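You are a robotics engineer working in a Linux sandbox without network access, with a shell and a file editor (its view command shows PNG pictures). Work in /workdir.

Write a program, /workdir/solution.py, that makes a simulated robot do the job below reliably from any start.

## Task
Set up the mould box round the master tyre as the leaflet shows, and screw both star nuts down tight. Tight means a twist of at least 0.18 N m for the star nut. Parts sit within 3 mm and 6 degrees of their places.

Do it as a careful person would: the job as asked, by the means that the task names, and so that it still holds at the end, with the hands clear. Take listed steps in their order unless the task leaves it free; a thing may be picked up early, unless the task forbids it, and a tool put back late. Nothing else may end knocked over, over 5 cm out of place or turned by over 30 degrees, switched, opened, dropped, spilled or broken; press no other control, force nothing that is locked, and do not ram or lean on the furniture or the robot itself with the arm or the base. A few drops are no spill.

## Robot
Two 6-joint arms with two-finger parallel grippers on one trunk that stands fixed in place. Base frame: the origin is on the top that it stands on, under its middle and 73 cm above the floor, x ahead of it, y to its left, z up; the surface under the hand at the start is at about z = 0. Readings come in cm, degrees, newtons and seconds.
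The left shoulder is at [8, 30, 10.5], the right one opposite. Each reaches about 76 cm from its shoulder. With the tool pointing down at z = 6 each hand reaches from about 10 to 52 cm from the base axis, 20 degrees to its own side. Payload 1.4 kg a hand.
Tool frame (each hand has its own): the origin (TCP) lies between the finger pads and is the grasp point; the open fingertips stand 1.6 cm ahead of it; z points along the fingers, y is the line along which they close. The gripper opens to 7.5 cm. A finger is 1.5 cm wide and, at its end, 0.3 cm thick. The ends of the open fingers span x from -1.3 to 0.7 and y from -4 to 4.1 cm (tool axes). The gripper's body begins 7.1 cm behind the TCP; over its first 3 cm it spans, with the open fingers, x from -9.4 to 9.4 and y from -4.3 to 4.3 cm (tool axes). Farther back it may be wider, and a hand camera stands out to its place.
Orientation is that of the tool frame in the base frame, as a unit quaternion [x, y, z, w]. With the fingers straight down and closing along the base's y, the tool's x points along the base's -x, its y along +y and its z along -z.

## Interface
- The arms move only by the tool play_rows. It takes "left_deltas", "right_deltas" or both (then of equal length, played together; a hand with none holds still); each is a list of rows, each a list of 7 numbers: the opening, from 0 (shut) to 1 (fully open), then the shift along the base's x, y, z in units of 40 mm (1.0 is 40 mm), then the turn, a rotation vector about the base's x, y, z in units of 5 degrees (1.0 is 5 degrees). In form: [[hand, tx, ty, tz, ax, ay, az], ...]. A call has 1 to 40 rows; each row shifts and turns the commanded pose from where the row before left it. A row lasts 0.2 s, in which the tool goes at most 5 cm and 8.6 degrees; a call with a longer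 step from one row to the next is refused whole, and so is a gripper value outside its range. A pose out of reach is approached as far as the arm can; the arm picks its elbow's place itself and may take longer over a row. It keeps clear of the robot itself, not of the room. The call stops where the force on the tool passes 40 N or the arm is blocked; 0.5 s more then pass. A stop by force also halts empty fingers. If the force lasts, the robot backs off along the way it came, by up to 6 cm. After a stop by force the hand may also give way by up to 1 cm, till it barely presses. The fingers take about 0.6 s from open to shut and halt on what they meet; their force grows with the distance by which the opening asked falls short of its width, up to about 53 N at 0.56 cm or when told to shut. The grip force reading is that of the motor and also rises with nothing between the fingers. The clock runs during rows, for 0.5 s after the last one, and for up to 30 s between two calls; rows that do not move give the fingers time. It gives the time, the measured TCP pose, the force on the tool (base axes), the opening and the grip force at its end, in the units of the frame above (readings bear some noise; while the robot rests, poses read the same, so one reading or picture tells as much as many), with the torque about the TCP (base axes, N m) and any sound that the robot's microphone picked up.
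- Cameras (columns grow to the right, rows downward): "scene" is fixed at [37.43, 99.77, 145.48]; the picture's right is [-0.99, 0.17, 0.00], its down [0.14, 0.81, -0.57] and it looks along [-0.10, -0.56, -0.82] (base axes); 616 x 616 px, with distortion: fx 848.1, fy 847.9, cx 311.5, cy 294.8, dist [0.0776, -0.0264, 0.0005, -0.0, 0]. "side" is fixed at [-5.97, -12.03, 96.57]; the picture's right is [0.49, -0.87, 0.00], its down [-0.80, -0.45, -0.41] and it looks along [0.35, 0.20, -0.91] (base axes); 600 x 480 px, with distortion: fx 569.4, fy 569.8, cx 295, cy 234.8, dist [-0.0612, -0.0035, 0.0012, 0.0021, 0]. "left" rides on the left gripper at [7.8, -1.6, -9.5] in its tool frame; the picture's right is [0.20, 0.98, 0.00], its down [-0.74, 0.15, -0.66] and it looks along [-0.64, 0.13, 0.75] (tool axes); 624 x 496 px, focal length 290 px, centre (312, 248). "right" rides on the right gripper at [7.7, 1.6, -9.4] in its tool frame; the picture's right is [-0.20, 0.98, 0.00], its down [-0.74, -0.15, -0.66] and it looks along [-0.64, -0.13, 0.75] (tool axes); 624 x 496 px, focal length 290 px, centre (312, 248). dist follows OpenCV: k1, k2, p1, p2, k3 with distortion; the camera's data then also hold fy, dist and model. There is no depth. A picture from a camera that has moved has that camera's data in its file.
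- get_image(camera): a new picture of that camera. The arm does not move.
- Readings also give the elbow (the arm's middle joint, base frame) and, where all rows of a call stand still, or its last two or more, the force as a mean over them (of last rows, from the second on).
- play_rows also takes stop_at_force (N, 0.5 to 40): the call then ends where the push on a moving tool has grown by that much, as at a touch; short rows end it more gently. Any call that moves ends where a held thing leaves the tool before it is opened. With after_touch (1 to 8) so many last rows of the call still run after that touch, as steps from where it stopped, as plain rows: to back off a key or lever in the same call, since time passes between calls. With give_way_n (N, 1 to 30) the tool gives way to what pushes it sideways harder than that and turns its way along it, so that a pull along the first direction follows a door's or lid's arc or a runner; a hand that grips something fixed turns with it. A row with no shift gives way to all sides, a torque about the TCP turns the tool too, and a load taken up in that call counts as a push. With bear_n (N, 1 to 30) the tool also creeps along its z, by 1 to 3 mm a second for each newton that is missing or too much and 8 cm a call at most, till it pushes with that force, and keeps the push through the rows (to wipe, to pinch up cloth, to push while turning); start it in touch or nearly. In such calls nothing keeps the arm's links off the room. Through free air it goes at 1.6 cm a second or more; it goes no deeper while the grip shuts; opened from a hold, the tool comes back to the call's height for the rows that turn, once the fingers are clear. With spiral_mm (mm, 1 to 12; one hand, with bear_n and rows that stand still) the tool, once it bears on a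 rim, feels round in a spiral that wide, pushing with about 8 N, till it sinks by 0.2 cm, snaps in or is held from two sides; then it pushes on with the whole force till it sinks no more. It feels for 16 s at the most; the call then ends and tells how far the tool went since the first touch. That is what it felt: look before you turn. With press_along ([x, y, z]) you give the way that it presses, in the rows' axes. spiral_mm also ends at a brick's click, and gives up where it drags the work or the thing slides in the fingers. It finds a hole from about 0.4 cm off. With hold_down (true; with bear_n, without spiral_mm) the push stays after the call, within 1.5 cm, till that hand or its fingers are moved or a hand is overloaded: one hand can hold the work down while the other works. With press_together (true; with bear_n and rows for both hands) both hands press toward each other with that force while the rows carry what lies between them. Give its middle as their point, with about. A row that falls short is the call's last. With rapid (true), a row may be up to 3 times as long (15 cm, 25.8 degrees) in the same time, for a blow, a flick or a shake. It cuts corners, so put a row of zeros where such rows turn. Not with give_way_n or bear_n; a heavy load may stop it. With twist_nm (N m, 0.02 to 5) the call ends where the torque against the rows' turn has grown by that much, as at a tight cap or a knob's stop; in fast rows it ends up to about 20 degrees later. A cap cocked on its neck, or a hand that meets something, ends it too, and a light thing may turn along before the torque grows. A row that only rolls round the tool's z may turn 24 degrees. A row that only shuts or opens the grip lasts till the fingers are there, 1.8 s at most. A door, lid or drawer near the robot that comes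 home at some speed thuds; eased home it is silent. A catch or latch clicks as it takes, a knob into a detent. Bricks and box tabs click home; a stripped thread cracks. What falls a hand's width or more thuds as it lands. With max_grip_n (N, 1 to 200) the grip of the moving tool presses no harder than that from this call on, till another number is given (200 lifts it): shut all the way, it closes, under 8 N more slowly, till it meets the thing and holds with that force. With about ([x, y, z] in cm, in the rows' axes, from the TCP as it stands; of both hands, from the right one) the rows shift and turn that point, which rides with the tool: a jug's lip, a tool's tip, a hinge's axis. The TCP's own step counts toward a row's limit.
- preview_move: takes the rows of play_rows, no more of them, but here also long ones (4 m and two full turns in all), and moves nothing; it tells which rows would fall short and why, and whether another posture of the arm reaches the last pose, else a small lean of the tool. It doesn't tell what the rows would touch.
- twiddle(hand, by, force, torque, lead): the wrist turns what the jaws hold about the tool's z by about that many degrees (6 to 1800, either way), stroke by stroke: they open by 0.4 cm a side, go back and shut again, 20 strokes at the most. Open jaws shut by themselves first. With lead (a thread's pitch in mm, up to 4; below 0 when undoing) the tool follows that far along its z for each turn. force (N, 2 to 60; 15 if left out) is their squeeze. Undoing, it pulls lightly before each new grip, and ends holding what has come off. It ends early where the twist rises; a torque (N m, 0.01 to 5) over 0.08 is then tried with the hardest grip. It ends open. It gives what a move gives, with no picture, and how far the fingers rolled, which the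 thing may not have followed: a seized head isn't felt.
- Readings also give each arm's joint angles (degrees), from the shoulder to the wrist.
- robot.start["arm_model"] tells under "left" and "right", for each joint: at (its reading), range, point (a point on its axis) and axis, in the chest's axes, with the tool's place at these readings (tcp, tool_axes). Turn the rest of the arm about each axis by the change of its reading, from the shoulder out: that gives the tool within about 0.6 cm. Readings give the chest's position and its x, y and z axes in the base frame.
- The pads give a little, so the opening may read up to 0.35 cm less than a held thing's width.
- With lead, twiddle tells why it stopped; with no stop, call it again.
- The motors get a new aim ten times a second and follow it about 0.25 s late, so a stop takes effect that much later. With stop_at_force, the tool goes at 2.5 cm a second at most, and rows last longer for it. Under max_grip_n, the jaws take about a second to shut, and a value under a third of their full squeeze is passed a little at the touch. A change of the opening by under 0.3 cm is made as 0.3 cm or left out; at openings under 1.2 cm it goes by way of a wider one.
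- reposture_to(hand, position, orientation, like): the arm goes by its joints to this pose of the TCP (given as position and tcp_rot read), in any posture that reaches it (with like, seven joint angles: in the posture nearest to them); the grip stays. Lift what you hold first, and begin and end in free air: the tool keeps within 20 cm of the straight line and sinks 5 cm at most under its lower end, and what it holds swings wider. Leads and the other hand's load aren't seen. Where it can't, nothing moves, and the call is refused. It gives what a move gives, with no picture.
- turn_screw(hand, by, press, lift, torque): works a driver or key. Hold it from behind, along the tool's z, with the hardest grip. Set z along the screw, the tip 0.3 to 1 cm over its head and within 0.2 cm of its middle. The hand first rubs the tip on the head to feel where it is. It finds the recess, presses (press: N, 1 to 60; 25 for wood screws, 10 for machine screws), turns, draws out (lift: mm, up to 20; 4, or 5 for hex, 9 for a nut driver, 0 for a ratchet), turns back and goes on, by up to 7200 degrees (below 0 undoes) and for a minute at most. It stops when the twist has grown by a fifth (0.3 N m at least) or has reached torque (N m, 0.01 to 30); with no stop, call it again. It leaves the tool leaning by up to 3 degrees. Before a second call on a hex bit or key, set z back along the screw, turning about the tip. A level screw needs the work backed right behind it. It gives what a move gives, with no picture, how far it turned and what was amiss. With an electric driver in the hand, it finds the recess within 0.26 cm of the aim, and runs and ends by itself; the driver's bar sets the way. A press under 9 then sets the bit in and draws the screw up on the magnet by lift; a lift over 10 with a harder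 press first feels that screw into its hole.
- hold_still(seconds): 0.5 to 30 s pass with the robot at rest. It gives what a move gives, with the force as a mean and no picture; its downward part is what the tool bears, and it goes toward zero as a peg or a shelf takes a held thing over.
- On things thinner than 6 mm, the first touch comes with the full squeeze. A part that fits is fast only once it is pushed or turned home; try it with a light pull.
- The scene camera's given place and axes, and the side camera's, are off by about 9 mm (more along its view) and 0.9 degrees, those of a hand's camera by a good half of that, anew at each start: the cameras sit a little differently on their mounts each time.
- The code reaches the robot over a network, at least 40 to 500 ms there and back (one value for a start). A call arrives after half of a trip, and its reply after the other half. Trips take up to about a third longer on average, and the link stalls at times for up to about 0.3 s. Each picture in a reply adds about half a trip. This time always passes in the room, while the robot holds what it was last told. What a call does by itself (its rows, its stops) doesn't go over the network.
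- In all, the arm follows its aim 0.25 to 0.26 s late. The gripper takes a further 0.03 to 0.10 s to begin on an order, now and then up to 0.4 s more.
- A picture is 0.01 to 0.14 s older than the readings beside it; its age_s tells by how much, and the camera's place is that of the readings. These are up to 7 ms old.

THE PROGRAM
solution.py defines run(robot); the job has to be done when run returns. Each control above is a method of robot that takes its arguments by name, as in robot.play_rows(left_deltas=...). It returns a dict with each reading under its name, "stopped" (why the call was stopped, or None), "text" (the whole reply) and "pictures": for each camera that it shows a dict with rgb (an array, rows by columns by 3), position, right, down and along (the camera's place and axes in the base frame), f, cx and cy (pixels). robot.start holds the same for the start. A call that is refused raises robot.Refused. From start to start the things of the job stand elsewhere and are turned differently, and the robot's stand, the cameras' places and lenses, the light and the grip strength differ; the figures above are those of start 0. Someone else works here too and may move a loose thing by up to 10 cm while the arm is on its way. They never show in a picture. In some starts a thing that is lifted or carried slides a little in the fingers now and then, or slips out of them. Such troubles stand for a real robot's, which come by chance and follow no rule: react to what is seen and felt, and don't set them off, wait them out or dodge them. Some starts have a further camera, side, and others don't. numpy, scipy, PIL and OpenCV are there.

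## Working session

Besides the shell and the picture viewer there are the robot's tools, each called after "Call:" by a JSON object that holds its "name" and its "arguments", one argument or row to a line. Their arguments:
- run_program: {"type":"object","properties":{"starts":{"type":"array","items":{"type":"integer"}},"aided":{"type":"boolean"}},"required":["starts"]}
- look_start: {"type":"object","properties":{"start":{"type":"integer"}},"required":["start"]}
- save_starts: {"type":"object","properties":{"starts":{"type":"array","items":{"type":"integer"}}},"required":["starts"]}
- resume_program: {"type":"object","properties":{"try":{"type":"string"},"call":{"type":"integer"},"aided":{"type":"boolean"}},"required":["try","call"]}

Start 0 reads:
time_s: 0.0
left_position: [39.58, 29.72, 11.68]
left_tcp_rot: [0.0, 1.0, -0.002, -0.009]
left_force: [0.2, 0.2, -0.2]
left_wrist_torque: [-0.02, 0.02, -0.03]
left_gripper_width: 7.49
left_gripper_force: 0.2
left_joint angles: [0.4, 25.1, 0.0, 75.9, 80.0, 89.8, 0.4]
left_elbow: [19.2, 29.91, 34.39]
right_position: [39.57, -29.69, 12.2]
right_tcp_rot: [0.001, 1.0, 0.002, -0.015]
right_force: [-0.2, 0.4, -0.2]
right_wrist_torque: [0.01, -0.03, -0.01]
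right_gripper_width: 7.49
right_gripper_force: 0.0
right_joint angles: [0.4, 25.8, 0.0, 73.8, 82.1, 89.8, 0.4]
right_elbow: [19.5, -29.91, 34.3]
chest position: [-0.01, -0.0, 10.49]
chest axes: [[1.0, 0.0, 0.0], [0.0, 1.0, 0.0], [0.0, 0.0, 1.0]]
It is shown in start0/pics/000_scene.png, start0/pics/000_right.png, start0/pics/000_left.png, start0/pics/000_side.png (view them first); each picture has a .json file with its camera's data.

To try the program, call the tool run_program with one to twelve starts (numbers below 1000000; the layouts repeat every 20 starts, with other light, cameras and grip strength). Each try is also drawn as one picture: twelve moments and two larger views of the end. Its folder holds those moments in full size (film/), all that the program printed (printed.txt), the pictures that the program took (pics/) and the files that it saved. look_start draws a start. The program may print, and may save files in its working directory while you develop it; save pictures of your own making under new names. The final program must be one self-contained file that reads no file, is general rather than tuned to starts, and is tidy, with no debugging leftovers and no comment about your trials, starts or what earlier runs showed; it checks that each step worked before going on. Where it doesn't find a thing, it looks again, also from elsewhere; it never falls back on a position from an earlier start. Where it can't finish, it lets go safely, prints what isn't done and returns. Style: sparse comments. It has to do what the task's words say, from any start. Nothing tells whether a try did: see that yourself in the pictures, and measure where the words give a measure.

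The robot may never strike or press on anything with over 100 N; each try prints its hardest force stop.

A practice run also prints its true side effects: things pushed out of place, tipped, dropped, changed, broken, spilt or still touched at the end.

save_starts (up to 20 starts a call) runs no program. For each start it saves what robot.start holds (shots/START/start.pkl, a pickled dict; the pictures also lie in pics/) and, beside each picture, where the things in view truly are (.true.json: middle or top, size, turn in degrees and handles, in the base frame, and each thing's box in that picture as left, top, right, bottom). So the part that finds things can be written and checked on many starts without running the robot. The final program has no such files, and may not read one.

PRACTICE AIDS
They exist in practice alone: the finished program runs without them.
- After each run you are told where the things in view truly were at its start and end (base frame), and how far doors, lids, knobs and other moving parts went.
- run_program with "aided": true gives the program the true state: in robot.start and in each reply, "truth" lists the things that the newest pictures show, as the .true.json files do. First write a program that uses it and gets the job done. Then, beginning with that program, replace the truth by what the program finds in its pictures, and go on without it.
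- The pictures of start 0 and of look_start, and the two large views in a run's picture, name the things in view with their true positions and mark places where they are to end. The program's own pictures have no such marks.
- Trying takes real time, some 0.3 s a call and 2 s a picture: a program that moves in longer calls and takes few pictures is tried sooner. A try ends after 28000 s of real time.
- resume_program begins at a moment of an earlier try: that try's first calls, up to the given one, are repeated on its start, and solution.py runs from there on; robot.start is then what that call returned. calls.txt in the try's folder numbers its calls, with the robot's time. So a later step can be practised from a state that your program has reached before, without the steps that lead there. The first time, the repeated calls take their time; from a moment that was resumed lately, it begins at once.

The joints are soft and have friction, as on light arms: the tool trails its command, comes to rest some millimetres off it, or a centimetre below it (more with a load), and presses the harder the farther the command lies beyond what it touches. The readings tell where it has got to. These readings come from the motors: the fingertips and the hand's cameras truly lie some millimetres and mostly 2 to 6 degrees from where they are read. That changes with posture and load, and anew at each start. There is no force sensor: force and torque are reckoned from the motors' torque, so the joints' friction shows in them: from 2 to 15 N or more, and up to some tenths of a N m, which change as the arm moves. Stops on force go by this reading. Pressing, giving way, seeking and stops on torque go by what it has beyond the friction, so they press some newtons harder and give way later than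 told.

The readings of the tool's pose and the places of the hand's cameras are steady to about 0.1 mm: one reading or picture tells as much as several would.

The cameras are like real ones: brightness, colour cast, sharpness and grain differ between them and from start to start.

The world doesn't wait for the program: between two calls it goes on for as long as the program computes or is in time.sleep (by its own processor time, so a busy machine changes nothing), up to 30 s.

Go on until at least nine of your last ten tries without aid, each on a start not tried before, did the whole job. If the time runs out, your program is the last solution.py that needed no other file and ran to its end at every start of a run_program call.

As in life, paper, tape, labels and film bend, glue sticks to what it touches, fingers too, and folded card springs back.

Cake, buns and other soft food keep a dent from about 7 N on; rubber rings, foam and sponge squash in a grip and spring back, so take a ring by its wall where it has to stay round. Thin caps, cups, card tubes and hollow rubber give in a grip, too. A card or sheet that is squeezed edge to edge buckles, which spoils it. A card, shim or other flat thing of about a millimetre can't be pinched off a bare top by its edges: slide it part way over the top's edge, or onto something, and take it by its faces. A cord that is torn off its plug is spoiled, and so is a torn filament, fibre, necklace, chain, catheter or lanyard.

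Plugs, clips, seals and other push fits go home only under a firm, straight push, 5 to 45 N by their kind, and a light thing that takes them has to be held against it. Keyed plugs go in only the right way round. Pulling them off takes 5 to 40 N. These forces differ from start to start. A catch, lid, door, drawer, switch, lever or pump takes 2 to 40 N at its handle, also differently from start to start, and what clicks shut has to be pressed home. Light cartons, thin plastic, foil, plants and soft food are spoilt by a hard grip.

```bash
cd /workdir; ls -laR . | head -50; for f in start0/pics/*.json; do echo $f; cat $f; echo; done; nproc; free -g; python3 -c "import sys, cv2, numpy, scipy; print(sys.version, cv2.__version__, numpy.__version__, scipy.__version__)"; pip list 2>/dev/null
```

```text
.:
total 16
drwxr-xr-x  4 agent agent 4096 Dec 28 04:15 .
drwxr-xr-x 22 root  root  4096 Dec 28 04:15 ..
drwxr-xr-x  2 agent agent 4096 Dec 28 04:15 pics
drwxr-xr-x  3 agent agent 4096 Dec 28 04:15 start0

./pics:
total 8
drwxr-xr-x 2 agent agent 4096 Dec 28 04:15 .
drwxr-xr-x 4 agent agent 4096 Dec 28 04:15 ..

./start0:
total 12
drwxr-xr-x 3 agent agent 4096 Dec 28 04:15 .
drwxr-xr-x 4 agent agent 4096 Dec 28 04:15 ..
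drwxr-xr-x 2 agent agent 4096 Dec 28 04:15 pics

./start0/pics:
total 1784
drwxr-xr-x 2 agent agent   4096 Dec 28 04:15 .
drwxr-xr-x 3 agent agent   4096 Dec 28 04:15 ..
-rw-r--r-- 1 agent agent    195 Jan  1  1970 000_left.json
-rw-r--r-- 1 agent agent 464665 Jan  1  1970 000_left.png
-rw-r--r-- 1 agent agent    196 Jan  1  1970 000_right.json
-rw-r--r-- 1 agent agent 447675 Jan  1  1970 000_right.png
-rw-r--r-- 1 agent agent    271 Jan  1  1970 000_scene.json
-rw-r--r-- 1 agent agent 455630 Jan  1  1970 000_scene.png
-rw-r--r-- 1 agent agent    275 Jan  1  1970 000_side.json
-rw-r--r-- 1 agent agent 422027 Jan  1  1970 000_side.png
start0/pics/000_left.json
{"position": [31.99, 28.07, 21.26], "right": [-0.2041, 0.979, -0.0001], "down": [0.7503, 0.1566, 0.6424], "along": [0.6289, 0.1311, -0.7664], "f": 290.4, "cx": 312.0, "cy": 248.0, "age_s": 0.041}
start0/pics/000_right.json
{"position": [32.07, -28.15, 21.78], "right": [0.2034, 0.979, -0.0033], "down": [0.7573, -0.1553, 0.6344], "along": [0.6206, -0.1315, -0.773], "f": 290.4, "cx": 312.0, "cy": 248.0, "age_s": 0.032}
start0/pics/000_scene.json
{"position": [37.43, 99.77, 145.48], "right": [-0.9851, 0.1719, 0.0], "down": [0.1411, 0.809, -0.5707], "along": [-0.0981, -0.5622, -0.8212], "f": 848.1, "cx": 311.5, "cy": 294.8, "fy": 847.9, "dist": [0.0776, -0.0264, 0.0005, -0.0, 0], "model": "radial", "age_s": 0.079}
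start0/pics/000_side.json
{"position": [-5.97, -12.03, 96.57], "right": [0.4888, -0.8724, 0.0], "down": [-0.7974, -0.4468, -0.4056], "along": [0.3538, 0.1982, -0.9141], "f": 569.4, "cx": 295.0, "cy": 234.8, "fy": 569.8, "dist": [-0.0612, -0.0035, 0.0012, 0.0021, 0], "model": "radial", "age_s": 0.093}
2
               total        used        free      shared  buff/cache   available
Mem:               3           0           3           0           0           3
Swap:              0           0           0
3.13.15 (main, Aug  5 2026, 12:25:43) [GCC 15.3.0] 4.12.0 2.3.5 1.16.1
```

View /workdir/start0/pics/000_scene.png

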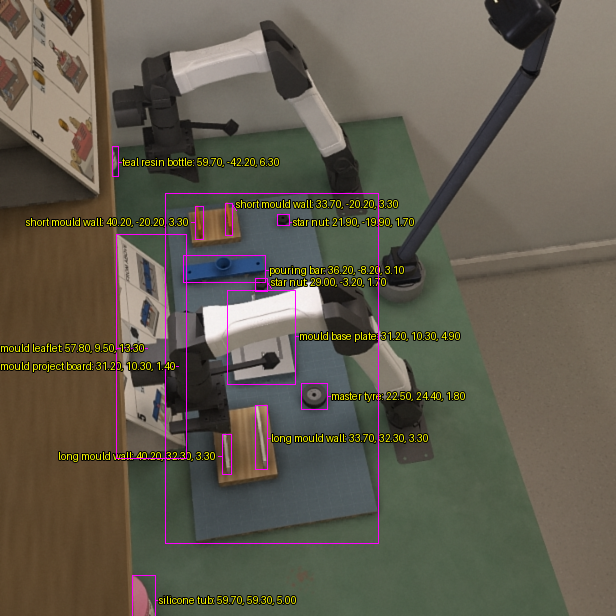

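View /workdir/start0/pics/000_side.png

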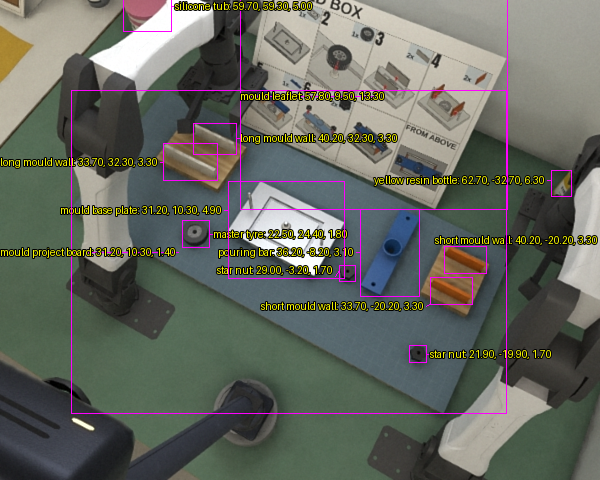

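View /workdir/start0/pics/000_left.png

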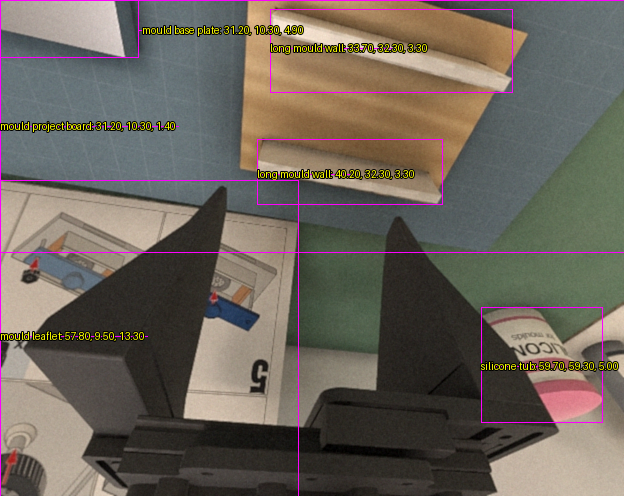

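View /workdir/start0/pics/000_right.png

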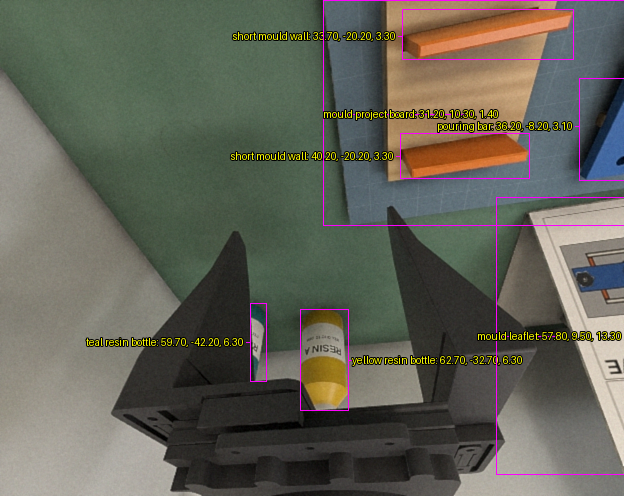

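Call:
{"name": "save_starts", "arguments": {
  "starts": [0,1,2,3,4,5,6,7,8,9,10,11,12,13,14,15,16,17,18,19]
}}

```text
shots/0: start.pkl, pics/000_scene.true.json, pics/000_right.true.json, pics/000_left.true.json, pics/000_side.true.json
shots/1: start.pkl, pics/000_scene.true.json, pics/000_right.true.json, pics/000_left.true.json, pics/000_side.true.json
shots/2: start.pkl, pics/000_scene.true.json, pics/000_right.true.json, pics/000_left.true.json, pics/000_side.true.json
shots/3: start.pkl, pics/000_scene.true.json, pics/000_right.true.json, pics/000_left.true.json, pics/000_side.true.json
shots/4: start.pkl, pics/000_scene.true.json, pics/000_right.true.json, pics/000_left.true.json, pics/000_side.true.json
shots/5: start.pkl, pics/000_scene.true.json, pics/000_right.true.json, pics/000_left.true.json, pics/000_side.true.json
shots/6: start.pkl, pics/000_scene.true.json, pics/000_right.true.json, pics/000_left.true.json, pics/000_side.true.json
shots/7: start.pkl, pics/000_scene.true.json, pics/000_right.true.json, pics/000_left.true.json, pics/000_side.true.json
shots/8: start.pkl, pics/000_scene.true.json, pics/000_right.true.json, pics/000_left.true.json, pics/000_side.true.json
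shots/9: start.pkl, pics/000_scene.true.json, pics/000_right.true.json, pics/000_left.true.json, pics/000_side.true.json
shots/10: start.pkl, pics/000_scene.true.json, pics/000_right.true.json, pics/000_left.true.json, pics/000_side.true.json
shots/11: start.pkl, pics/000_scene.true.json, pics/000_right.true.json, pics/000_left.true.json, pics/000_side.true.json
shots/12: start.pkl, pics/000_scene.true.json, pics/000_right.true.json, pics/000_left.true.json, pics/000_side.true.json
shots/13: start.pkl, pics/000_scene.true.json, pics/000_right.true.json, pics/000_left.true.json, pics/000_side.true.json
shots/14: start.pkl, pics/000_scene.true.json, pics/000_right.true.json, pics/000_left.true.json, pics/000_side.true.json
shots/15: start.pkl, pics/000_scene.true.json, pics/000_right.true.json, pics/000_left.true.json, pics/000_side.true.json
shots/16: start.pkl, pics/000_scene.true.json, pics/000_right.true.json, pics/000_left.true.json, pics/000_side.true.json
shots/17: start.pkl, pics/000_scene.true.json, pics/000_right.true.json, pics/000_left.true.json, pics/000_side.true.json
shots/18: start.pkl, pics/000_scene.true.json, pics/000_right.true.json, pics/000_left.true.json, pics/000_side.true.json
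shots/19: start.pkl, pics/000_scene.true.json, pics/000_right.true.json, pics/000_left.true.json, pics/000_side.true.json
```

```bash
cd /workdir; ls -R shots/0; cat shots/0/pics/000_side.true.json; echo; python3 -c "
import pickle
d=pickle.load(open('shots/0/start.pkl','rb'))
for k,v in d.items():
    if k=='pictures':
        for c,p in v.items():
            print(c,{a:(b if a!='rgb' else b.shape) for a,b in p.items()})
    else: print(k,repr(v))
"
```

```text
shots/0:
pics
start.pkl

shots/0/pics:
000_left.json
000_left.png
000_left.true.json
000_right.json
000_right.png
000_right.true.json
000_scene.json
000_scene.png
000_scene.true.json
000_side.json
000_side.png
000_side.true.json
{"time_s": 0.0, "things": [{"name": "master tyre", "centre": [22.5, 24.4, 1.8], "size": [4.6, 4.6, 1.7], "yaw": 23.0, "tilt": 0, "foot_top_z": [0.9, 2.6], "box": [182, 220, 209, 247]}, {"name": "long mould wall", "centre": [33.7, 32.3, 3.3], "size": [11.2, 0.6, 4.8], "yaw": -90.0, "tilt": 0, "foot_top_z": [0.9, 5.7], "box": [163, 143, 217, 180]}, {"name": "short mould wall", "centre": [33.7, -20.2, 3.3], "size": [6.7, 0.6, 4.8], "yaw": -90.0, "tilt": 0, "foot_top_z": [0.9, 5.7], "box": [430, 277, 472, 304]}, {"name": "long mould wall", "centre": [40.2, 32.3, 3.3], "size": [11.2, 0.6, 4.8], "yaw": -90.0, "tilt": 0, "foot_top_z": [0.9, 5.7], "box": [193, 123, 236, 154]}, {"name": "short mould wall", "centre": [40.2, -20.2, 3.3], "size": [6.7, 0.6, 4.8], "yaw": -90.0, "tilt": 0, "foot_top_z": [0.9, 5.7], "box": [444, 246, 486, 273]}, {"name": "pouring bar", "centre": [36.2, -8.2, 3.1], "size": [16.8, 3.8, 2.5], "yaw": 0.0, "tilt": 0, "foot_top_z": [1.8, 4.3], "box": [360, 209, 419, 296]}, {"name": "star nut", "centre": [29.0, -3.2, 1.7], "size": [2.7, 2.5, 1.6], "yaw": -19.0, "tilt": 0, "foot_top_z":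 [0.9, 2.5], "box": [339, 265, 355, 281]}, {"name": "star nut", "centre": [21.9, -19.9, 1.7], "size": [2.7, 2.5, 1.6], "yaw": -81.0, "tilt": 0, "foot_top_z": [0.9, 2.5], "box": [409, 345, 426, 362]}, {"name": "mould base plate", "centre": [31.2, 10.3, 4.9], "size": [17.6, 11.6, 7.9], "yaw": -90.0, "tilt": 0, "foot_top_z": [0.9, 8.8], "box": [228, 181, 344, 278]}, {"name": "mould project board", "centre": [31.2, 10.3, 1.4], "size": [76.0, 32.0, 2.7], "yaw": -90.0, "tilt": 0, "foot_top_z": [0.0, 2.7], "box": [71, 90, 506, 413]}, {"name": "yellow resin bottle", "centre": [62.7, -32.7, 6.3], "size": [5.2, 5.2, 12.5], "yaw": -98.0, "tilt": 0, "foot_top_z": [0.0, 12.5], "box": [551, 170, 571, 196]}, {"name": "teal resin bottle", "centre": [59.7, -42.2, 6.3], "size": [5.2, 5.2, 12.5], "yaw": -118.0, "tilt": 0, "foot_top_z": [0.0, 12.5]}, {"name": "mould leaflet", "centre": [57.8, 9.5, 13.3], "size": [42.0, 19.3, 26.5], "yaw": -88.0, "tilt": 0, "foot_top_z": [0.0, 26.5], "box": [240, -16, 507, 209]}, {"name": "silicone tub", "centre": [59.7, 59.3, 5.0], "size": [10.0, 10.0, 10.0], "yaw": -76.0, "tilt": 0, "foot_top_z": [0.0, 10.0], "box": [123, -15, 171, 31]}]}
stopped None
text 'time_s: 0.0\nleft_position: [39.58, 29.72, 11.68]\nleft_tcp_rot: [0.0, 1.0, -0.002, -0.009]\nleft_force: [0.2, 0.2, -0.2]\nleft_wrist_torque: [-0.02, 0.02, -0.03]\nleft_gripper_width: 7.49\nleft_gripper_force: 0.2\nleft_joint angles: [0.4, 25.1, 0.0, 75.9, 80.0, 89.8, 0.4]\nleft_elbow: [19.2, 29.91, 34.39]\nright_position: [39.57, -29.69, 12.2]\nright_tcp_rot: [0.001, 1.0, 0.002, -0.015]\nright_force: [-0.2, 0.4, -0.2]\nright_wrist_torque: [0.01, -0.03, -0.01]\nright_gripper_width: 7.49\nright_gripper_force: 0.0\nright_joint angles: [0.4, 25.8, 0.0, 73.8, 82.1, 89.8, 0.4]\nright_elbow: [19.5, -29.91, 34.3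]\nchest position: [-0.01, -0.0, 10.49]\nchest axes: [[1.0, 0.0, 0.0], [0.0, 1.0, 0.0], [0.0, 0.0, 1.0]]'
time_s 0.0
left_position [39.58, 29.72, 11.68]
left_tcp_rot [0.0, 1.0, -0.002, -0.009]
left_force [0.2, 0.2, -0.2]
left_wrist_torque [-0.02, 0.02, -0.03]
left_gripper_width 7.49
left_gripper_force 0.2
left_joint angles [0.4, 25.1, 0.0, 75.9, 80.0, 89.8, 0.4]
left_elbow [19.2, 29.91, 34.39]
right_position [39.57, -29.69, 12.2]
right_tcp_rot [0.001, 1.0, 0.002, -0.015]
right_force [-0.2, 0.4, -0.2]
right_wrist_torque [0.01, -0.03, -0.01]
right_gripper_width 7.49
right_gripper_force 0.0
right_joint angles [0.4, 25.8, 0.0, 73.8, 82.1, 89.8, 0.4]
right_elbow [19.5, -29.91, 34.3]
chest position [-0.01, -0.0, 10.49]
chest axes [[1.0, 0.0, 0.0], [0.0, 1.0, 0.0], [0.0, 0.0, 1.0]]
scene {'position': array([ 37.43,  99.77, 145.48]), 'right': array([-0.9851,  0.1719,  0.    ]), 'down': array([ 0.1411,  0.809 , -0.5707]), 'along': array([-0.0981, -0.5622, -0.8212]), 'f': 848.1, 'cx': 311.5, 'cy': 294.8, 'fy': 847.9, 'dist': array([ 0.0776, -0.0264,  0.0005, -0.    ,  0.    ]), 'model': 'radial', 'age_s': 0.079, 'rgb': (616, 616, 3)}
right {'position': array([ 32.07, -28.15,  21.78]), 'right': array([ 0.2034,  0.979 , -0.0033]), 'down': array([ 0.7573, -0.1553,  0.6344]), 'along': array([ 0.6206, -0.1315, -0.773 ]), 'f': 290.4, 'cx': 312.0, 'cy': 248.0, 'age_s': 0.032, 'rgb': (496, 624, 3)}
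left {'position': array([31.99, 28.07, 21.26]), 'right': array([-2.041e-01,  9.790e-01, -1.000e-04]), 'down': array([0.7503, 0.1566, 0.6424]), 'along': array([ 0.6289,  0.1311, -0.7664]), 'f': 290.4, 'cx': 312.0, 'cy': 248.0, 'age_s': 0.041, 'rgb': (496, 624, 3)}
side {'position': array([ -5.97, -12.03,  96.57]), 'right': array([ 0.4888, -0.8724,  0.    ]), 'down': array([-0.7974, -0.4468, -0.4056]), 'along': array([ 0.3538,  0.1982, -0.9141]), 'f': 569.4, 'cx': 295.0, 'cy': 234.8, 'fy': 569.8, 'dist': array([-0.0612, -0.0035,  0.0012,  0.0021,  0.    ]), 'model': 'radial', 'age_s': 0.093, 'rgb': (480, 600, 3)}
arm_model {'left': {'at': [0.37, 25.13, 0.0, 75.86, 80.03, 89.84, 0.38], 'range': [[-148.0, 173.0], [-88.0, 118.0], [0.0, 0.0], [2.0, 175.0], [-88.0, 88.0], [2.0, 178.0], [-118.0, 118.0]], 'point': [[6.0, 30.0, -4.09], [8.0, 29.98, 0.0], [8.0, 29.98, 0.0], [19.21, 29.91, 23.9], [44.41, 29.75, 25.12], [48.22, 29.73, 17.65], [44.21, 29.74, 14.19]], 'axis': [[0.0, 0.0, -1.0], [0.0064, 1.0, 0.0], [0.0, 0.0, 0.0], [0.0064, 1.0, 0.0], [0.0064, 1.0, 0.0], [0.9998, -0.0064, -0.0179], [0.0179, 0.0027, 0.9998]], 'slides': [False, False, False, False, False, False, False], 'tcp': [39.58, 29.71, 1.18], 'tool_axes': [[-0.9998, -0.0002, 0.0179], [-0.0003, 1.0, -0.0027], [-0.0179, -0.0027, -0.9998]]}, 'right': {'at': [0.37, 25.83, 0.0, 73.77, 82.05, 89.76, 0.44], 'range': [[-148.0, 173.0], [-88.0, 118.0], [0.0, 0.0], [2.0, 175.0], [-88.0, 88.0], [2.0, 178.0], [-118.0, 118.0]], 'point': [[6.0, -30.0, -4.09], [8.0, -29.98, 0.0], [8.0, -29.98, 0.0], [19.5, -29.91, 23.77], [44.66, -29.75, 25.59], [48.4, -29.73, 18.08], [44.34, -29.74, 14.67]], 'axis': [[0.0, 0.0, 1.0], [-0.0065, 1.0, 0.0], [0.0, 0.0, 0.0], [-0.0065, 1.0, 0.0], [-0.0065, 1.0, 0.0], [-0.9996, -0.0065, 0.0288], [-0.0289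, 0.004, -0.9996]], 'slides': [False, False, False, False, False, False, False], 'tcp': [39.57, -29.68, 1.7], 'tool_axes': [[-0.9996, 0.0012, 0.0289], [0.0014, 1.0, 0.004], [-0.0289, 0.004, -0.9996]]}}
```

```bash
cd /workdir; mkdir -p tmp; cat > summ.py <<'E'
import pickle, json, glob, numpy as np
for s in range(20):
    d=pickle.load(open(f'shots/{s}/start.pkl','rb'))
    print('==',s, list(d['pictures']), d['left_position'], d['right_position'], d['chest position'], [ (c,p['rgb'].shape[:2],np.round(p['position']).tolist(),p['f']) for c,p in d['pictures'].items()])
    t=json.load(open(f'shots/{s}/pics/000_scene.true.json'))
    for th in t['things']:
        print('   ',th['name'],th['centre'],th['size'],th['yaw'],th['foot_top_z'])
E
python3 summ.py | head -150
```

```text
== 0 ['scene', 'right', 'left', 'side'] [39.58, 29.72, 11.68] [39.57, -29.69, 12.2] [-0.01, -0.0, 10.49] [('scene', (616, 616), [37.0, 100.0, 145.0], 848.1), ('right', (496, 624), [32.0, -28.0, 22.0], 290.4), ('left', (496, 624), [32.0, 28.0, 21.0], 290.4), ('side', (480, 600), [-6.0, -12.0, 97.0], 569.4)]
    master tyre [22.5, 24.4, 1.8] [4.6, 4.6, 1.7] 23.0 [0.9, 2.6]
    long mould wall [33.7, 32.3, 3.3] [11.2, 0.6, 4.8] -90.0 [0.9, 5.7]
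    short mould wall [33.7, -20.2, 3.3] [6.7, 0.6, 4.8] -90.0 [0.9, 5.7]
    long mould wall [40.2, 32.3, 3.3] [11.2, 0.6, 4.8] -90.0 [0.9, 5.7]
    short mould wall [40.2, -20.2, 3.3] [6.7, 0.6, 4.8] -90.0 [0.9, 5.7]
    pouring bar [36.2, -8.2, 3.1] [16.8, 3.8, 2.5] 0.0 [1.8, 4.3]
    star nut [29.0, -3.2, 1.7] [2.7, 2.5, 1.6] -19.0 [0.9, 2.5]
    star nut [21.9, -19.9, 1.7] [2.7, 2.5, 1.6] -81.0 [0.9, 2.5]
    mould base plate [31.2, 10.3, 4.9] [17.6, 11.6, 7.9] -90.0 [0.9, 8.8]
    mould project board [31.2, 10.3, 1.4] [76.0, 32.0, 2.7] -90.0 [0.0, 2.7]
    yellow resin bottle [62.7, -32.7, 6.3] [5.2, 5.2, 12.5] -98.0 [0.0, 12.5]
    teal resin bottle [59.7, -42.2, 6.3] [5.2, 5.2, 12.5] -118.0 [0.0, 12.5]
    mould leaflet [57.8, 9.5, 13.3] [42.0, 19.3, 26.5] -88.0 [0.0, 26.5]
    silicone tub [59.7, 59.3, 5.0] [10.0, 10.0, 10.0] -76.0 [0.0, 10.0]
== 1 ['scene', 'right', 'left', 'side'] [39.44, 29.65, 11.9] [39.64, -29.7, 12.18] [-0.01, -0.01, 10.49] [('scene', (616, 616), [-38.0, 70.0, 87.0], 848.1), ('right', (496, 624), [32.0, -28.0, 22.0], 290.4), ('left', (496, 624), [32.0, 28.0, 21.0], 290.4), ('side', (480, 600), [4.0, 8.0, 99.0], 539.8)]
    master tyre [23.0, -3.6, 1.8] [4.6, 4.6, 1.7] 174.0 [0.9, 2.6]
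    long mould wall [38.7, 22.3, 3.3] [11.2, 0.6, 4.8] -90.0 [0.9, 5.7]
    short mould wall [38.7, -30.2, 3.3] [6.7, 0.6, 4.8] -90.0 [0.9, 5.7]
    long mould wall [45.2, 22.3, 3.3] [11.2, 0.6, 4.8] -90.0 [0.9, 5.7]
    short mould wall [45.2, -30.2, 3.3] [6.7, 0.6, 4.8] -90.0 [0.9, 5.7]
    pouring bar [37.4, -15.7, 2.8] [16.8, 3.8, 2.5] 4.0 [0.9, 4.8]
    star nut [25.0, -26.0, 1.7] [2.7, 2.5, 1.6] 33.0 [0.9, 2.5]
    star nut [29.7, -35.3, 1.7] [2.7, 2.5, 1.6] 14.0 [0.9, 2.5]
    mould base plate [36.2, 0.3, 4.9] [17.6, 11.6, 7.9] -90.0 [0.9, 8.8]
    mould project board [36.2, 0.3, 1.4] [76.0, 32.0, 2.7] -90.0 [0.0, 2.7]
    yellow resin bottle [67.7, -42.7, 6.3] [5.2, 5.2, 12.5] -98.0 [0.0, 12.5]
    mould leaflet [63.2, 5.0, 13.3] [42.0, 19.3, 26.5] -89.0 [0.0, 26.5]
    teal resin bottle [64.7, -52.2, 6.3] [5.2, 5.2, 12.5] -118.0 [0.0, 12.5]
== 2 ['scene', 'right', 'left', 'side'] [39.7, 29.68, 11.63] [39.69, -29.69, 12.2] [-0.0, 0.0, 10.49] [('scene', (616, 616), [20.0, 114.0, 78.0], 848.1), ('right', (496, 624), [32.0, -28.0, 22.0], 290.4), ('left', (496, 624), [32.0, 28.0, 21.0], 290.4), ('side', (480, 600), [2.0, -14.0, 101.0], 542.7)]
    master tyre [23.4, 11.7, 1.8] [4.6, 4.6, 1.7] -150.0 [0.9, 2.6]
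    long mould wall [38.7, 37.3, 3.3] [11.2, 0.6, 4.8] -90.0 [0.9, 5.7]
    short mould wall [38.7, -15.2, 3.3] [6.7, 0.6, 4.8] -90.0 [0.9, 5.7]
    long mould wall [45.2, 37.3, 3.3] [11.2, 0.6, 4.8] -90.0 [0.9, 5.7]
    short mould wall [45.2, -15.2, 3.3] [6.7, 0.6, 4.8] -90.0 [0.9, 5.7]
    pouring bar [41.2, -3.2, 3.1] [16.8, 3.8, 2.5] 0.0 [1.8, 4.3]
    star nut [27.0, -5.9, 1.7] [2.7, 2.5, 1.6] 120.0 [0.9, 2.5]
    star nut [27.9, -11.9, 1.7] [2.7, 2.5, 1.6] 47.0 [0.9, 2.5]
    mould base plate [36.2, 15.3, 4.9] [17.6, 11.6, 7.9] -90.0 [0.9, 8.8]
    mould project board [36.2, 15.3, 1.4] [76.0, 32.0, 2.7] -90.0 [0.0, 2.7]
    mould leaflet [62.2, 15.3, 13.3] [42.0, 19.3, 26.5] -90.0 [0.0, 26.5]
    teal resin bottle [64.7, -37.2, 6.3] [5.2, 5.2, 12.5] -118.0 [0.0, 12.5]
    yellow resin bottle [67.7, -27.7, 6.3] [5.2, 5.2, 12.5] -98.0 [0.0, 12.5]
    silicone tub [64.7, 64.3, 5.0] [10.0, 10.0, 10.0] -76.0 [0.0, 10.0]
== 3 ['scene', 'right', 'left', 'side'] [39.72, 29.69, 11.75] [39.55, -29.65, 12.26] [0.01, 0.01, 10.49] [('scene', (616, 616), [0.0, 2.0, 104.0], 675.5), ('right', (496, 624), [32.0, -28.0, 22.0], 290.4), ('left', (496, 624), [32.0, 28.0, 21.0], 290.4), ('side', (480, 600), [-38.0, 67.0, 97.0], 613.3)]
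    master tyre [21.0, 11.9, 1.8] [4.6, 4.6, 1.7] -7.0 [0.9, 2.6]
    long mould wall [33.7, 22.3, 3.3] [11.2, 0.6, 4.8] -90.0 [0.9, 5.7]
    short mould wall [33.7, -30.2, 3.3] [6.7, 0.6, 4.8] -90.0 [0.9, 5.7]
    long mould wall [40.2, 22.3, 3.3] [11.2, 0.6, 4.8] -90.0 [0.9, 5.7]
    short mould wall [40.2, -30.2, 3.3] [6.7, 0.6, 4.8] -90.0 [0.9, 5.7]
    pouring bar [36.2, -18.2, 3.1] [16.8, 3.8, 2.5] 0.0 [1.8, 4.3]
    star nut [42.8, -39.5, 0.8] [2.7, 2.5, 1.6] 92.0 [0.0, 1.6]
    star nut [48.7, -27.8, 0.8] [2.7, 2.5, 1.6] -162.0 [0.0, 1.6]
    yellow resin bottle [62.7, -42.7, 6.3] [5.2, 5.2, 12.5] -98.0 [0.0, 12.5]
    silicone tub [59.7, 49.3, 5.0] [10.0, 10.0, 10.0] -76.0 [0.0, 10.0]
    teal resin bottle [59.7, -52.2, 6.3] [5.2, 5.2, 12.5] -118.0 [0.0, 12.5]
    mould leaflet [57.7, 3.5, 13.3] [42.0, 19.3, 26.5] -91.0 [0.0, 26.5]
    mould project board [31.2, 0.3, 1.4] [76.0, 32.0, 2.7] -90.0 [0.0, 2.7]
    mould base plate [31.2, 0.3, 4.9] [17.6, 11.6, 7.9] -90.0 [0.9, 8.8]
    primer can [61.7, 67.3, 7.9] [5.2, 5.2, 15.8] -105.0 [0.0, 15.8]
== 4 ['scene', 'right', 'left', 'side'] [39.62, 29.68, 11.65] [39.65, -29.66, 12.19] [0.01, 0.01, 10.48] [('scene', (616, 616), [-44.0, 68.0, 147.0], 848.1), ('right', (496, 624), [32.0, -28.0, 22.0], 290.4), ('left', (496, 624), [32.0, 28.0, 21.0], 290.4), ('side', (480, 600), [25.0, 95.0, 147.0], 613.3)]
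    master tyre [25.5, 19.3, 1.8] [4.6, 4.6, 1.7] 70.0 [0.9, 2.6]
    long mould wall [33.7, 27.3, 3.3] [11.2, 0.6, 4.8] -90.0 [0.9, 5.7]
    short mould wall [33.7, -25.2, 3.3] [6.7, 0.6, 4.8] -90.0 [0.9, 5.7]
    long mould wall [40.2, 27.3, 3.3] [11.2, 0.6, 4.8] -90.0 [0.9, 5.7]
    short mould wall [40.2, -25.2, 3.3] [6.7, 0.6, 4.8] -90.0 [0.9, 5.7]
    pouring bar [31.6, -11.5, 2.8] [16.8, 3.8, 2.5] 176.0 [0.9, 4.6]
    star nut [23.8, -34.7, 0.8] [2.7, 2.5, 1.6] -18.0 [0.0, 1.6]
    star nut [21.5, -29.5, 1.7] [2.7, 2.5, 1.6] -128.0 [0.9, 2.5]
    yellow resin bottle [62.7, -37.7, 6.3] [5.2, 5.2, 12.5] -98.0 [0.0, 12.5]
    mould project board [31.2, 5.3, 1.4] [76.0, 32.0, 2.7] -90.0 [0.0, 2.7]
    mould base plate [31.2, 5.3, 4.9] [17.6, 11.6, 7.9] -90.0 [0.9, 8.8]
    teal resin bottle [59.7, -47.2, 6.3] [5.2, 5.2, 12.5] -118.0 [0.0, 12.5]
    mould leaflet [57.9, 4.0, 13.3] [42.0, 19.3, 26.5] -90.0 [0.0, 26.5]
    silicone tub [59.7, 54.3, 5.0] [10.0, 10.0, 10.0] -76.0 [0.0, 10.0]
== 5 ['scene', 'right', 'left', 'side'] [39.86, 29.66, 11.19] [39.68, -29.65, 12.22] [0.01, 0.0, 10.52] [('scene', (616, 616), [-21.0, 60.0, 62.0], 592.6), ('right', (496, 624), [32.0, -28.0, 22.0], 290.4), ('left', (496, 624), [32.0, 28.0, 21.0], 290.4), ('side', (480, 600), [11.0, 24.0, 102.0], 562.2)]
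    master tyre [23.3, 0.8, 1.8] [4.6, 4.6, 1.7] 48.0 [0.9, 2.6]
    long mould wall [38.7, 27.3, 3.3] [11.2, 0.6, 4.8] -90.0 [0.9, 5.7]
    short mould wall [38.7, -25.2, 3.3] [6.7, 0.6, 4.8] -90.0 [0.9, 5.7]
    long mould wall [45.2, 27.3, 3.3] [11.2, 0.6, 4.8] -90.0 [0.9, 5.7]
    short mould wall [45.2, -25.2, 3.3] [6.7, 0.6, 4.8] -90.0 [0.9, 5.7]
    pouring bar [37.3, -13.2, 3.1] [16.8, 3.8, 2.5] 34.0 [0.9, 5.2]
    star nut [27.9, -32.2, 1.7] [2.7, 2.5, 1.6] -170.0 [0.9, 2.5]
    star nut [51.9, -28.0, 1.7] [2.7, 2.5, 1.6] -124.0 [0.9, 2.5]
    mould base plate [36.2, 5.3, 4.9] [17.6, 11.6, 7.9] -90.0 [0.9, 8.8]
    mould project board [36.2, 5.3, 1.4] [76.0, 32.0, 2.7] -90.0 [0.0, 2.7]
    yellow resin bottle [67.7, -37.7, 6.3] [5.2, 5.2, 12.5] -98.0 [0.0, 12.5]
    teal resin bottle [64.7, -47.2, 6.3] [5.2, 5.2, 12.5] -118.0 [0.0, 12.5]
    mould leaflet [62.2, 5.3, 13.3] [42.0, 19.3, 26.5] -90.0 [0.0, 26.5]
== 6 ['scene', 'right', 'left', 'side'] [39.64, 29.61, 11.66] [39.83, -29.7, 12.14] [-0.0, 0.01, 10.52] [('scene', (616, 616), [-8.0, 1.0, 62.0], 262.9), ('right', (496, 624), [32.0, -28.0, 22.0], 290.4), ('left', (496, 624), [32.0, 28.0, 21.0], 290.4), ('side', (480, 600), [34.0, 28.0, 103.0], 450.7)]
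    master tyre [23.0, 18.6, 1.8] [4.6, 4.6, 1.7] 74.0 [0.9, 2.6]
    long mould wall [38.7, 37.3, 3.3] [11.2, 0.6, 4.8] -90.0 [0.9, 5.7]
    short mould wall [38.7, -15.2, 3.3] [6.7, 0.6, 4.8] -90.0 [0.9, 5.7]
    long mould wall [45.2, 37.3, 3.3] [11.2, 0.6, 4.8] -90.0 [0.9, 5.7]
    short mould wall [45.2, -15.2, 3.3] [6.7, 0.6, 4.8] -90.0 [0.9, 5.7]
    pouring bar [31.8, -2.5, 2.8] [16.8, 3.8, 2.5] 171.0 [0.9, 4.6]
    star nut [47.4, -24.4, 1.2] [2.7, 2.5, 1.6] 175.0 [-0.6, 3.0]
    star nut [24.8, -24.4, 0.8] [2.7, 2.5, 1.6] 41.0 [0.0, 1.6]
    mould base plate [36.2, 15.3, 4.9] [17.6, 11.6, 7.9] -90.0 [0.9, 8.8]
    mould project board [36.2, 15.3, 1.4] [76.0, 32.0, 2.7] -90.0 [0.0, 2.7]
    mould leaflet [62.8, 15.6, 13.3] [42.0, 19.3, 26.5] -89.0 [0.0, 26.5]
    teal resin bottle [64.7, -37.2, 6.3] [5.2, 5.2, 12.5] -118.0 [0.0, 12.5]
    yellow resin bottle [67.7, -27.7, 6.3] [5.2, 5.2, 12.5] -98.0 [0.0, 12.5]
    silicone tub [64.7, 64.3, 5.0] [10.0, 10.0, 10.0] -76.0 [0.0, 10.0]
== 7 ['scene', 'right', 'left', 'side'] [39.68, 29.69, 11.66] [39.68, -29.67, 12.19] [-0.0, 0.0, 10.5] [('scene', (616, 616), [12.0, 18.0, 105.0], 646.2), ('right', (496, 624), [32.0, -28.0, 22.0], 290.4), ('left', (496, 624), [32.0, 28.0, 21.0], 290.4), ('side', (480, 600), [0.0, 86.0, 46.0], 569.2)]
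    master tyre [22.0, 22.0, 1.8] [4.6, 4.6, 1.7] 156.0 [0.9, 2.6]
    long mould wall [38.7, 37.3, 3.3] [11.2, 0.6, 4.8] -90.0 [0.9, 5.7]
    short mould wall [38.7, -15.2, 3.3] [6.7, 0.6, 4.8] -90.0 [0.9, 5.7]
    long mould wall [45.2, 37.3, 3.3] [11.2, 0.6, 4.8] -90.0 [0.9, 5.7]
    short mould wall [45.2, -15.2, 3.3] [6.7, 0.6, 4.8] -90.0 [0.9, 5.7]
    pouring bar [41.2, -3.2, 3.1] [16.8, 3.8, 2.5] 0.0 [1.8, 4.3]
    star nut [34.1, 3.3, 1.7] [2.7, 2.5, 1.6] -171.0 [0.9, 2.5]
    star nut [45.7, -22.6, 1.7] [2.7, 2.5, 1.6] -1.0 [0.9, 2.5]
    mould base plate [36.2, 15.3, 4.9] [17.6, 11.6, 7.9] -90.0 [0.9, 8.8]
    mould project board [36.2, 15.3, 1.4] [76.0, 32.0, 2.7] -90.0 [0.0, 2.7]
    mould leaflet [62.2, 15.3, 13.3] [42.0, 19.3, 26.5] -90.0 [0.0, 26.5]
    teal resin bottle [64.7, -37.2, 6.3] [5.2, 5.2, 12.5] -118.0 [0.0, 12.5]
    yellow resin bottle [67.7, -27.7, 6.3] [5.2, 5.2, 12.5] -98.0 [0.0, 12.5]
    silicone tub [64.7, 64.3, 5.0] [10.0, 10.0, 10.0] -76.0 [0.0, 10.0]
== 8 ['scene', 'right', 'left', 'side'] [39.73, 29.63, 12.54] [39.9, -29.74, 12.7] [-0.0, -0.01, 10.51] [('scene', (616, 616), [-12.0, 66.0, 68.0], 678.3), ('right', (496, 624), [32.0, -28.0, 22.0], 290.4), ('left', (496, 624), [32.0, 28.0, 22.0], 290.4), ('side', (480, 600), [-9.0, 7.0, 100.0], 533.1)]
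    master tyre [18.1, 15.5, 1.8] [4.6, 4.6, 1.7] -17.0 [0.9, 2.6]
    long mould wall [33.7, 32.3, 3.3] [11.2, 0.6, 4.8] -90.0 [0.9, 5.7]
    short mould wall [33.7, -20.2, 3.3] [6.7, 0.6, 4.8] -90.0 [0.9, 5.7]
    long mould wall [40.2, 32.3, 3.3] [11.2, 0.6, 4.8] -90.0 [0.9, 5.7]
    short mould wall [40.2, -20.2, 3.3] [6.7, 0.6, 4.8] -90.0 [0.9, 5.7]
    pouring bar [28.9, -29.4, 1.9] [16.8, 3.8, 2.5] 171.0 [0.0, 3.7]
    star nut [20.0, 9.0, 1.7] [2.7, 2.5, 1.6] 105.0 [0.9, 2.5]
    star nut [31.5, -1.1, 1.7] [2.7, 2.5, 1.6] 7.0 [0.9, 2.5]
    mould base plate [31.2, 10.3, 4.9] [17.6, 11.6, 7.9] -90.0 [0.9, 8.8]
    mould project board [31.2, 10.3, 1.4] [76.0, 32.0, 2.7] -90.0 [0.0, 2.7]
    yellow resin bottle [62.7, -32.7, 6.3] [5.2, 5.2, 12.5] -98.0 [0.0, 12.5]
    teal resin bottle [59.7, -42.2, 6.3] [5.2, 5.2, 12.5] -118.0 [0.0, 12.5]
    mould leaflet [57.3, 4.5, 13.3] [42.0, 19.3, 26.5] -90.0 [0.0, 26.5]
    silicone tub [59.7, 59.3, 5.0] [10.0, 10.0, 10.0] -76.0 [0.0, 10.0]
== 9 ['scene', 'right', 'left', 'side'] [39.68, 29.67, 11.65] [39.67, -29.72, 12.19] [-0.0, -0.03, 10.51] [('scene', (616, 616), [6.0, 80.0, 106.0], 848.1), ('right', (496, 624), [32.0, -28.0, 22.0], 290.4), ('left', (496, 624), [32.0, 28.0, 21.0], 290.4), ('side', (480, 600), [1.0, -11.0, 100.0], 544.9)]
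    master tyre [22.6, 22.2, 1.8] [4.6, 4.6, 1.7] 124.0 [0.9, 2.6]
    long mould wall [33.7, 27.3, 3.3] [11.2, 0.6, 4.8] -90.0 [0.9, 5.7]
    short mould wall [33.7, -25.2, 3.3] [6.7, 0.6, 4.8] -90.0 [0.9, 5.7]
    long mould wall [40.2, 27.3, 3.3] [11.2, 0.6, 4.8] -90.0 [0.9, 5.7]
    short mould wall [40.2, -25.2, 3.3] [6.7, 0.6, 4.8] -90.0 [0.9, 5.7]
    pouring bar [36.2, -13.2, 3.1] [16.8, 3.8, 2.5] 0.0 [1.8, 4.3]
    star nut [16.8, 1.9, 1.7] [2.7, 2.5, 1.6] -162.0 [0.9, 2.5]
    star nut [17.1, -25.7, 1.7] [2.7, 2.5, 1.6] 81.0 [0.9, 2.5]
    yellow resin bottle [62.7, -37.7, 6.3] [5.2, 5.2, 12.5] -98.0 [0.0, 12.5]
    teal resin bottle [59.7, -47.2, 6.3] [5.2, 5.2, 12.5] -118.0 [0.0, 12.5]
    mould project board [31.2, 5.3, 1.4] [76.0, 32.0, 2.7] -90.0 [0.0, 2.7]
    mould base plate [31.2, 5.3, 4.9] [17.6, 11.6, 7.9] -90.0 [0.9, 8.8]
    mould leaflet [57.8, 6.2, 13.3] [42.0, 19.3, 26.5] -91.0 [0.0, 26.5]
    silicone tub [59.7, 54.3, 5.0] [10.0, 10.0, 10.0] -76.0 [0.0, 10.0]
== 10 ['scene', 'right', 'left', 'side'] [39.61, 29.65, 11.68] [39.69, -29.65, 12.2] [-0.01, 0.03, 10.49] [('scene', (616, 616), [26.0, 92.0, 95.0], 848.1), ('right', (496, 624), [32.0, -28.0, 22.0], 290.4), ('left', (496, 624), [32.0, 28.0, 21.0], 290.4), ('side', (480, 600), [-47.0, 78.0, 67.0], 613.3)]Traceback (most recent call last):
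  File "/workdir/summ.py", line 7, in <module>
    print('   ',th['name'],th['centre'],th['size'],th['yaw'],th['foot_top_z'])
    ~~~~~^^^^^^^^^^^^^^^^^^^^^^^^^^^^^^^^^^^^^^^^^^^^^^^^^^^^^^^^^^^^^^^^^^^^^
BrokenPipeError: [Errno 32] Broken pipe
```

```bash
cd /workdir; python3 -c "
import cv2,pickle,numpy as np
ims=[]
for s in range(20):
    d=pickle.load(open(f'shots/{s}/start.pkl','rb'))
    im=d['pictures']['scene']['rgb'][:,:,::-1]
    im=cv2.resize(im,(400,400),interpolation=cv2.INTER_AREA).copy()
    cv2.putText(im,str(s),(5,25),0,0.9,(0,255,255),2)
    ims.append(im)
cv2.imwrite('tmp/all_scene.png',np.vstack([np.hstack(ims[i*5:i*5+5]) for i in range(4)]))
d=pickle.load(open('shots/0/start.pkl','rb'))
im=d['pictures']['side']['rgb'][:,:,::-1]
cv2.imwrite('tmp/a.png',cv2.resize(im[0:400,130:530],None,fx=3.5,fy=3.5,interpolation=cv2.INTER_CUBIC))
"
```

```text
(no output)
```

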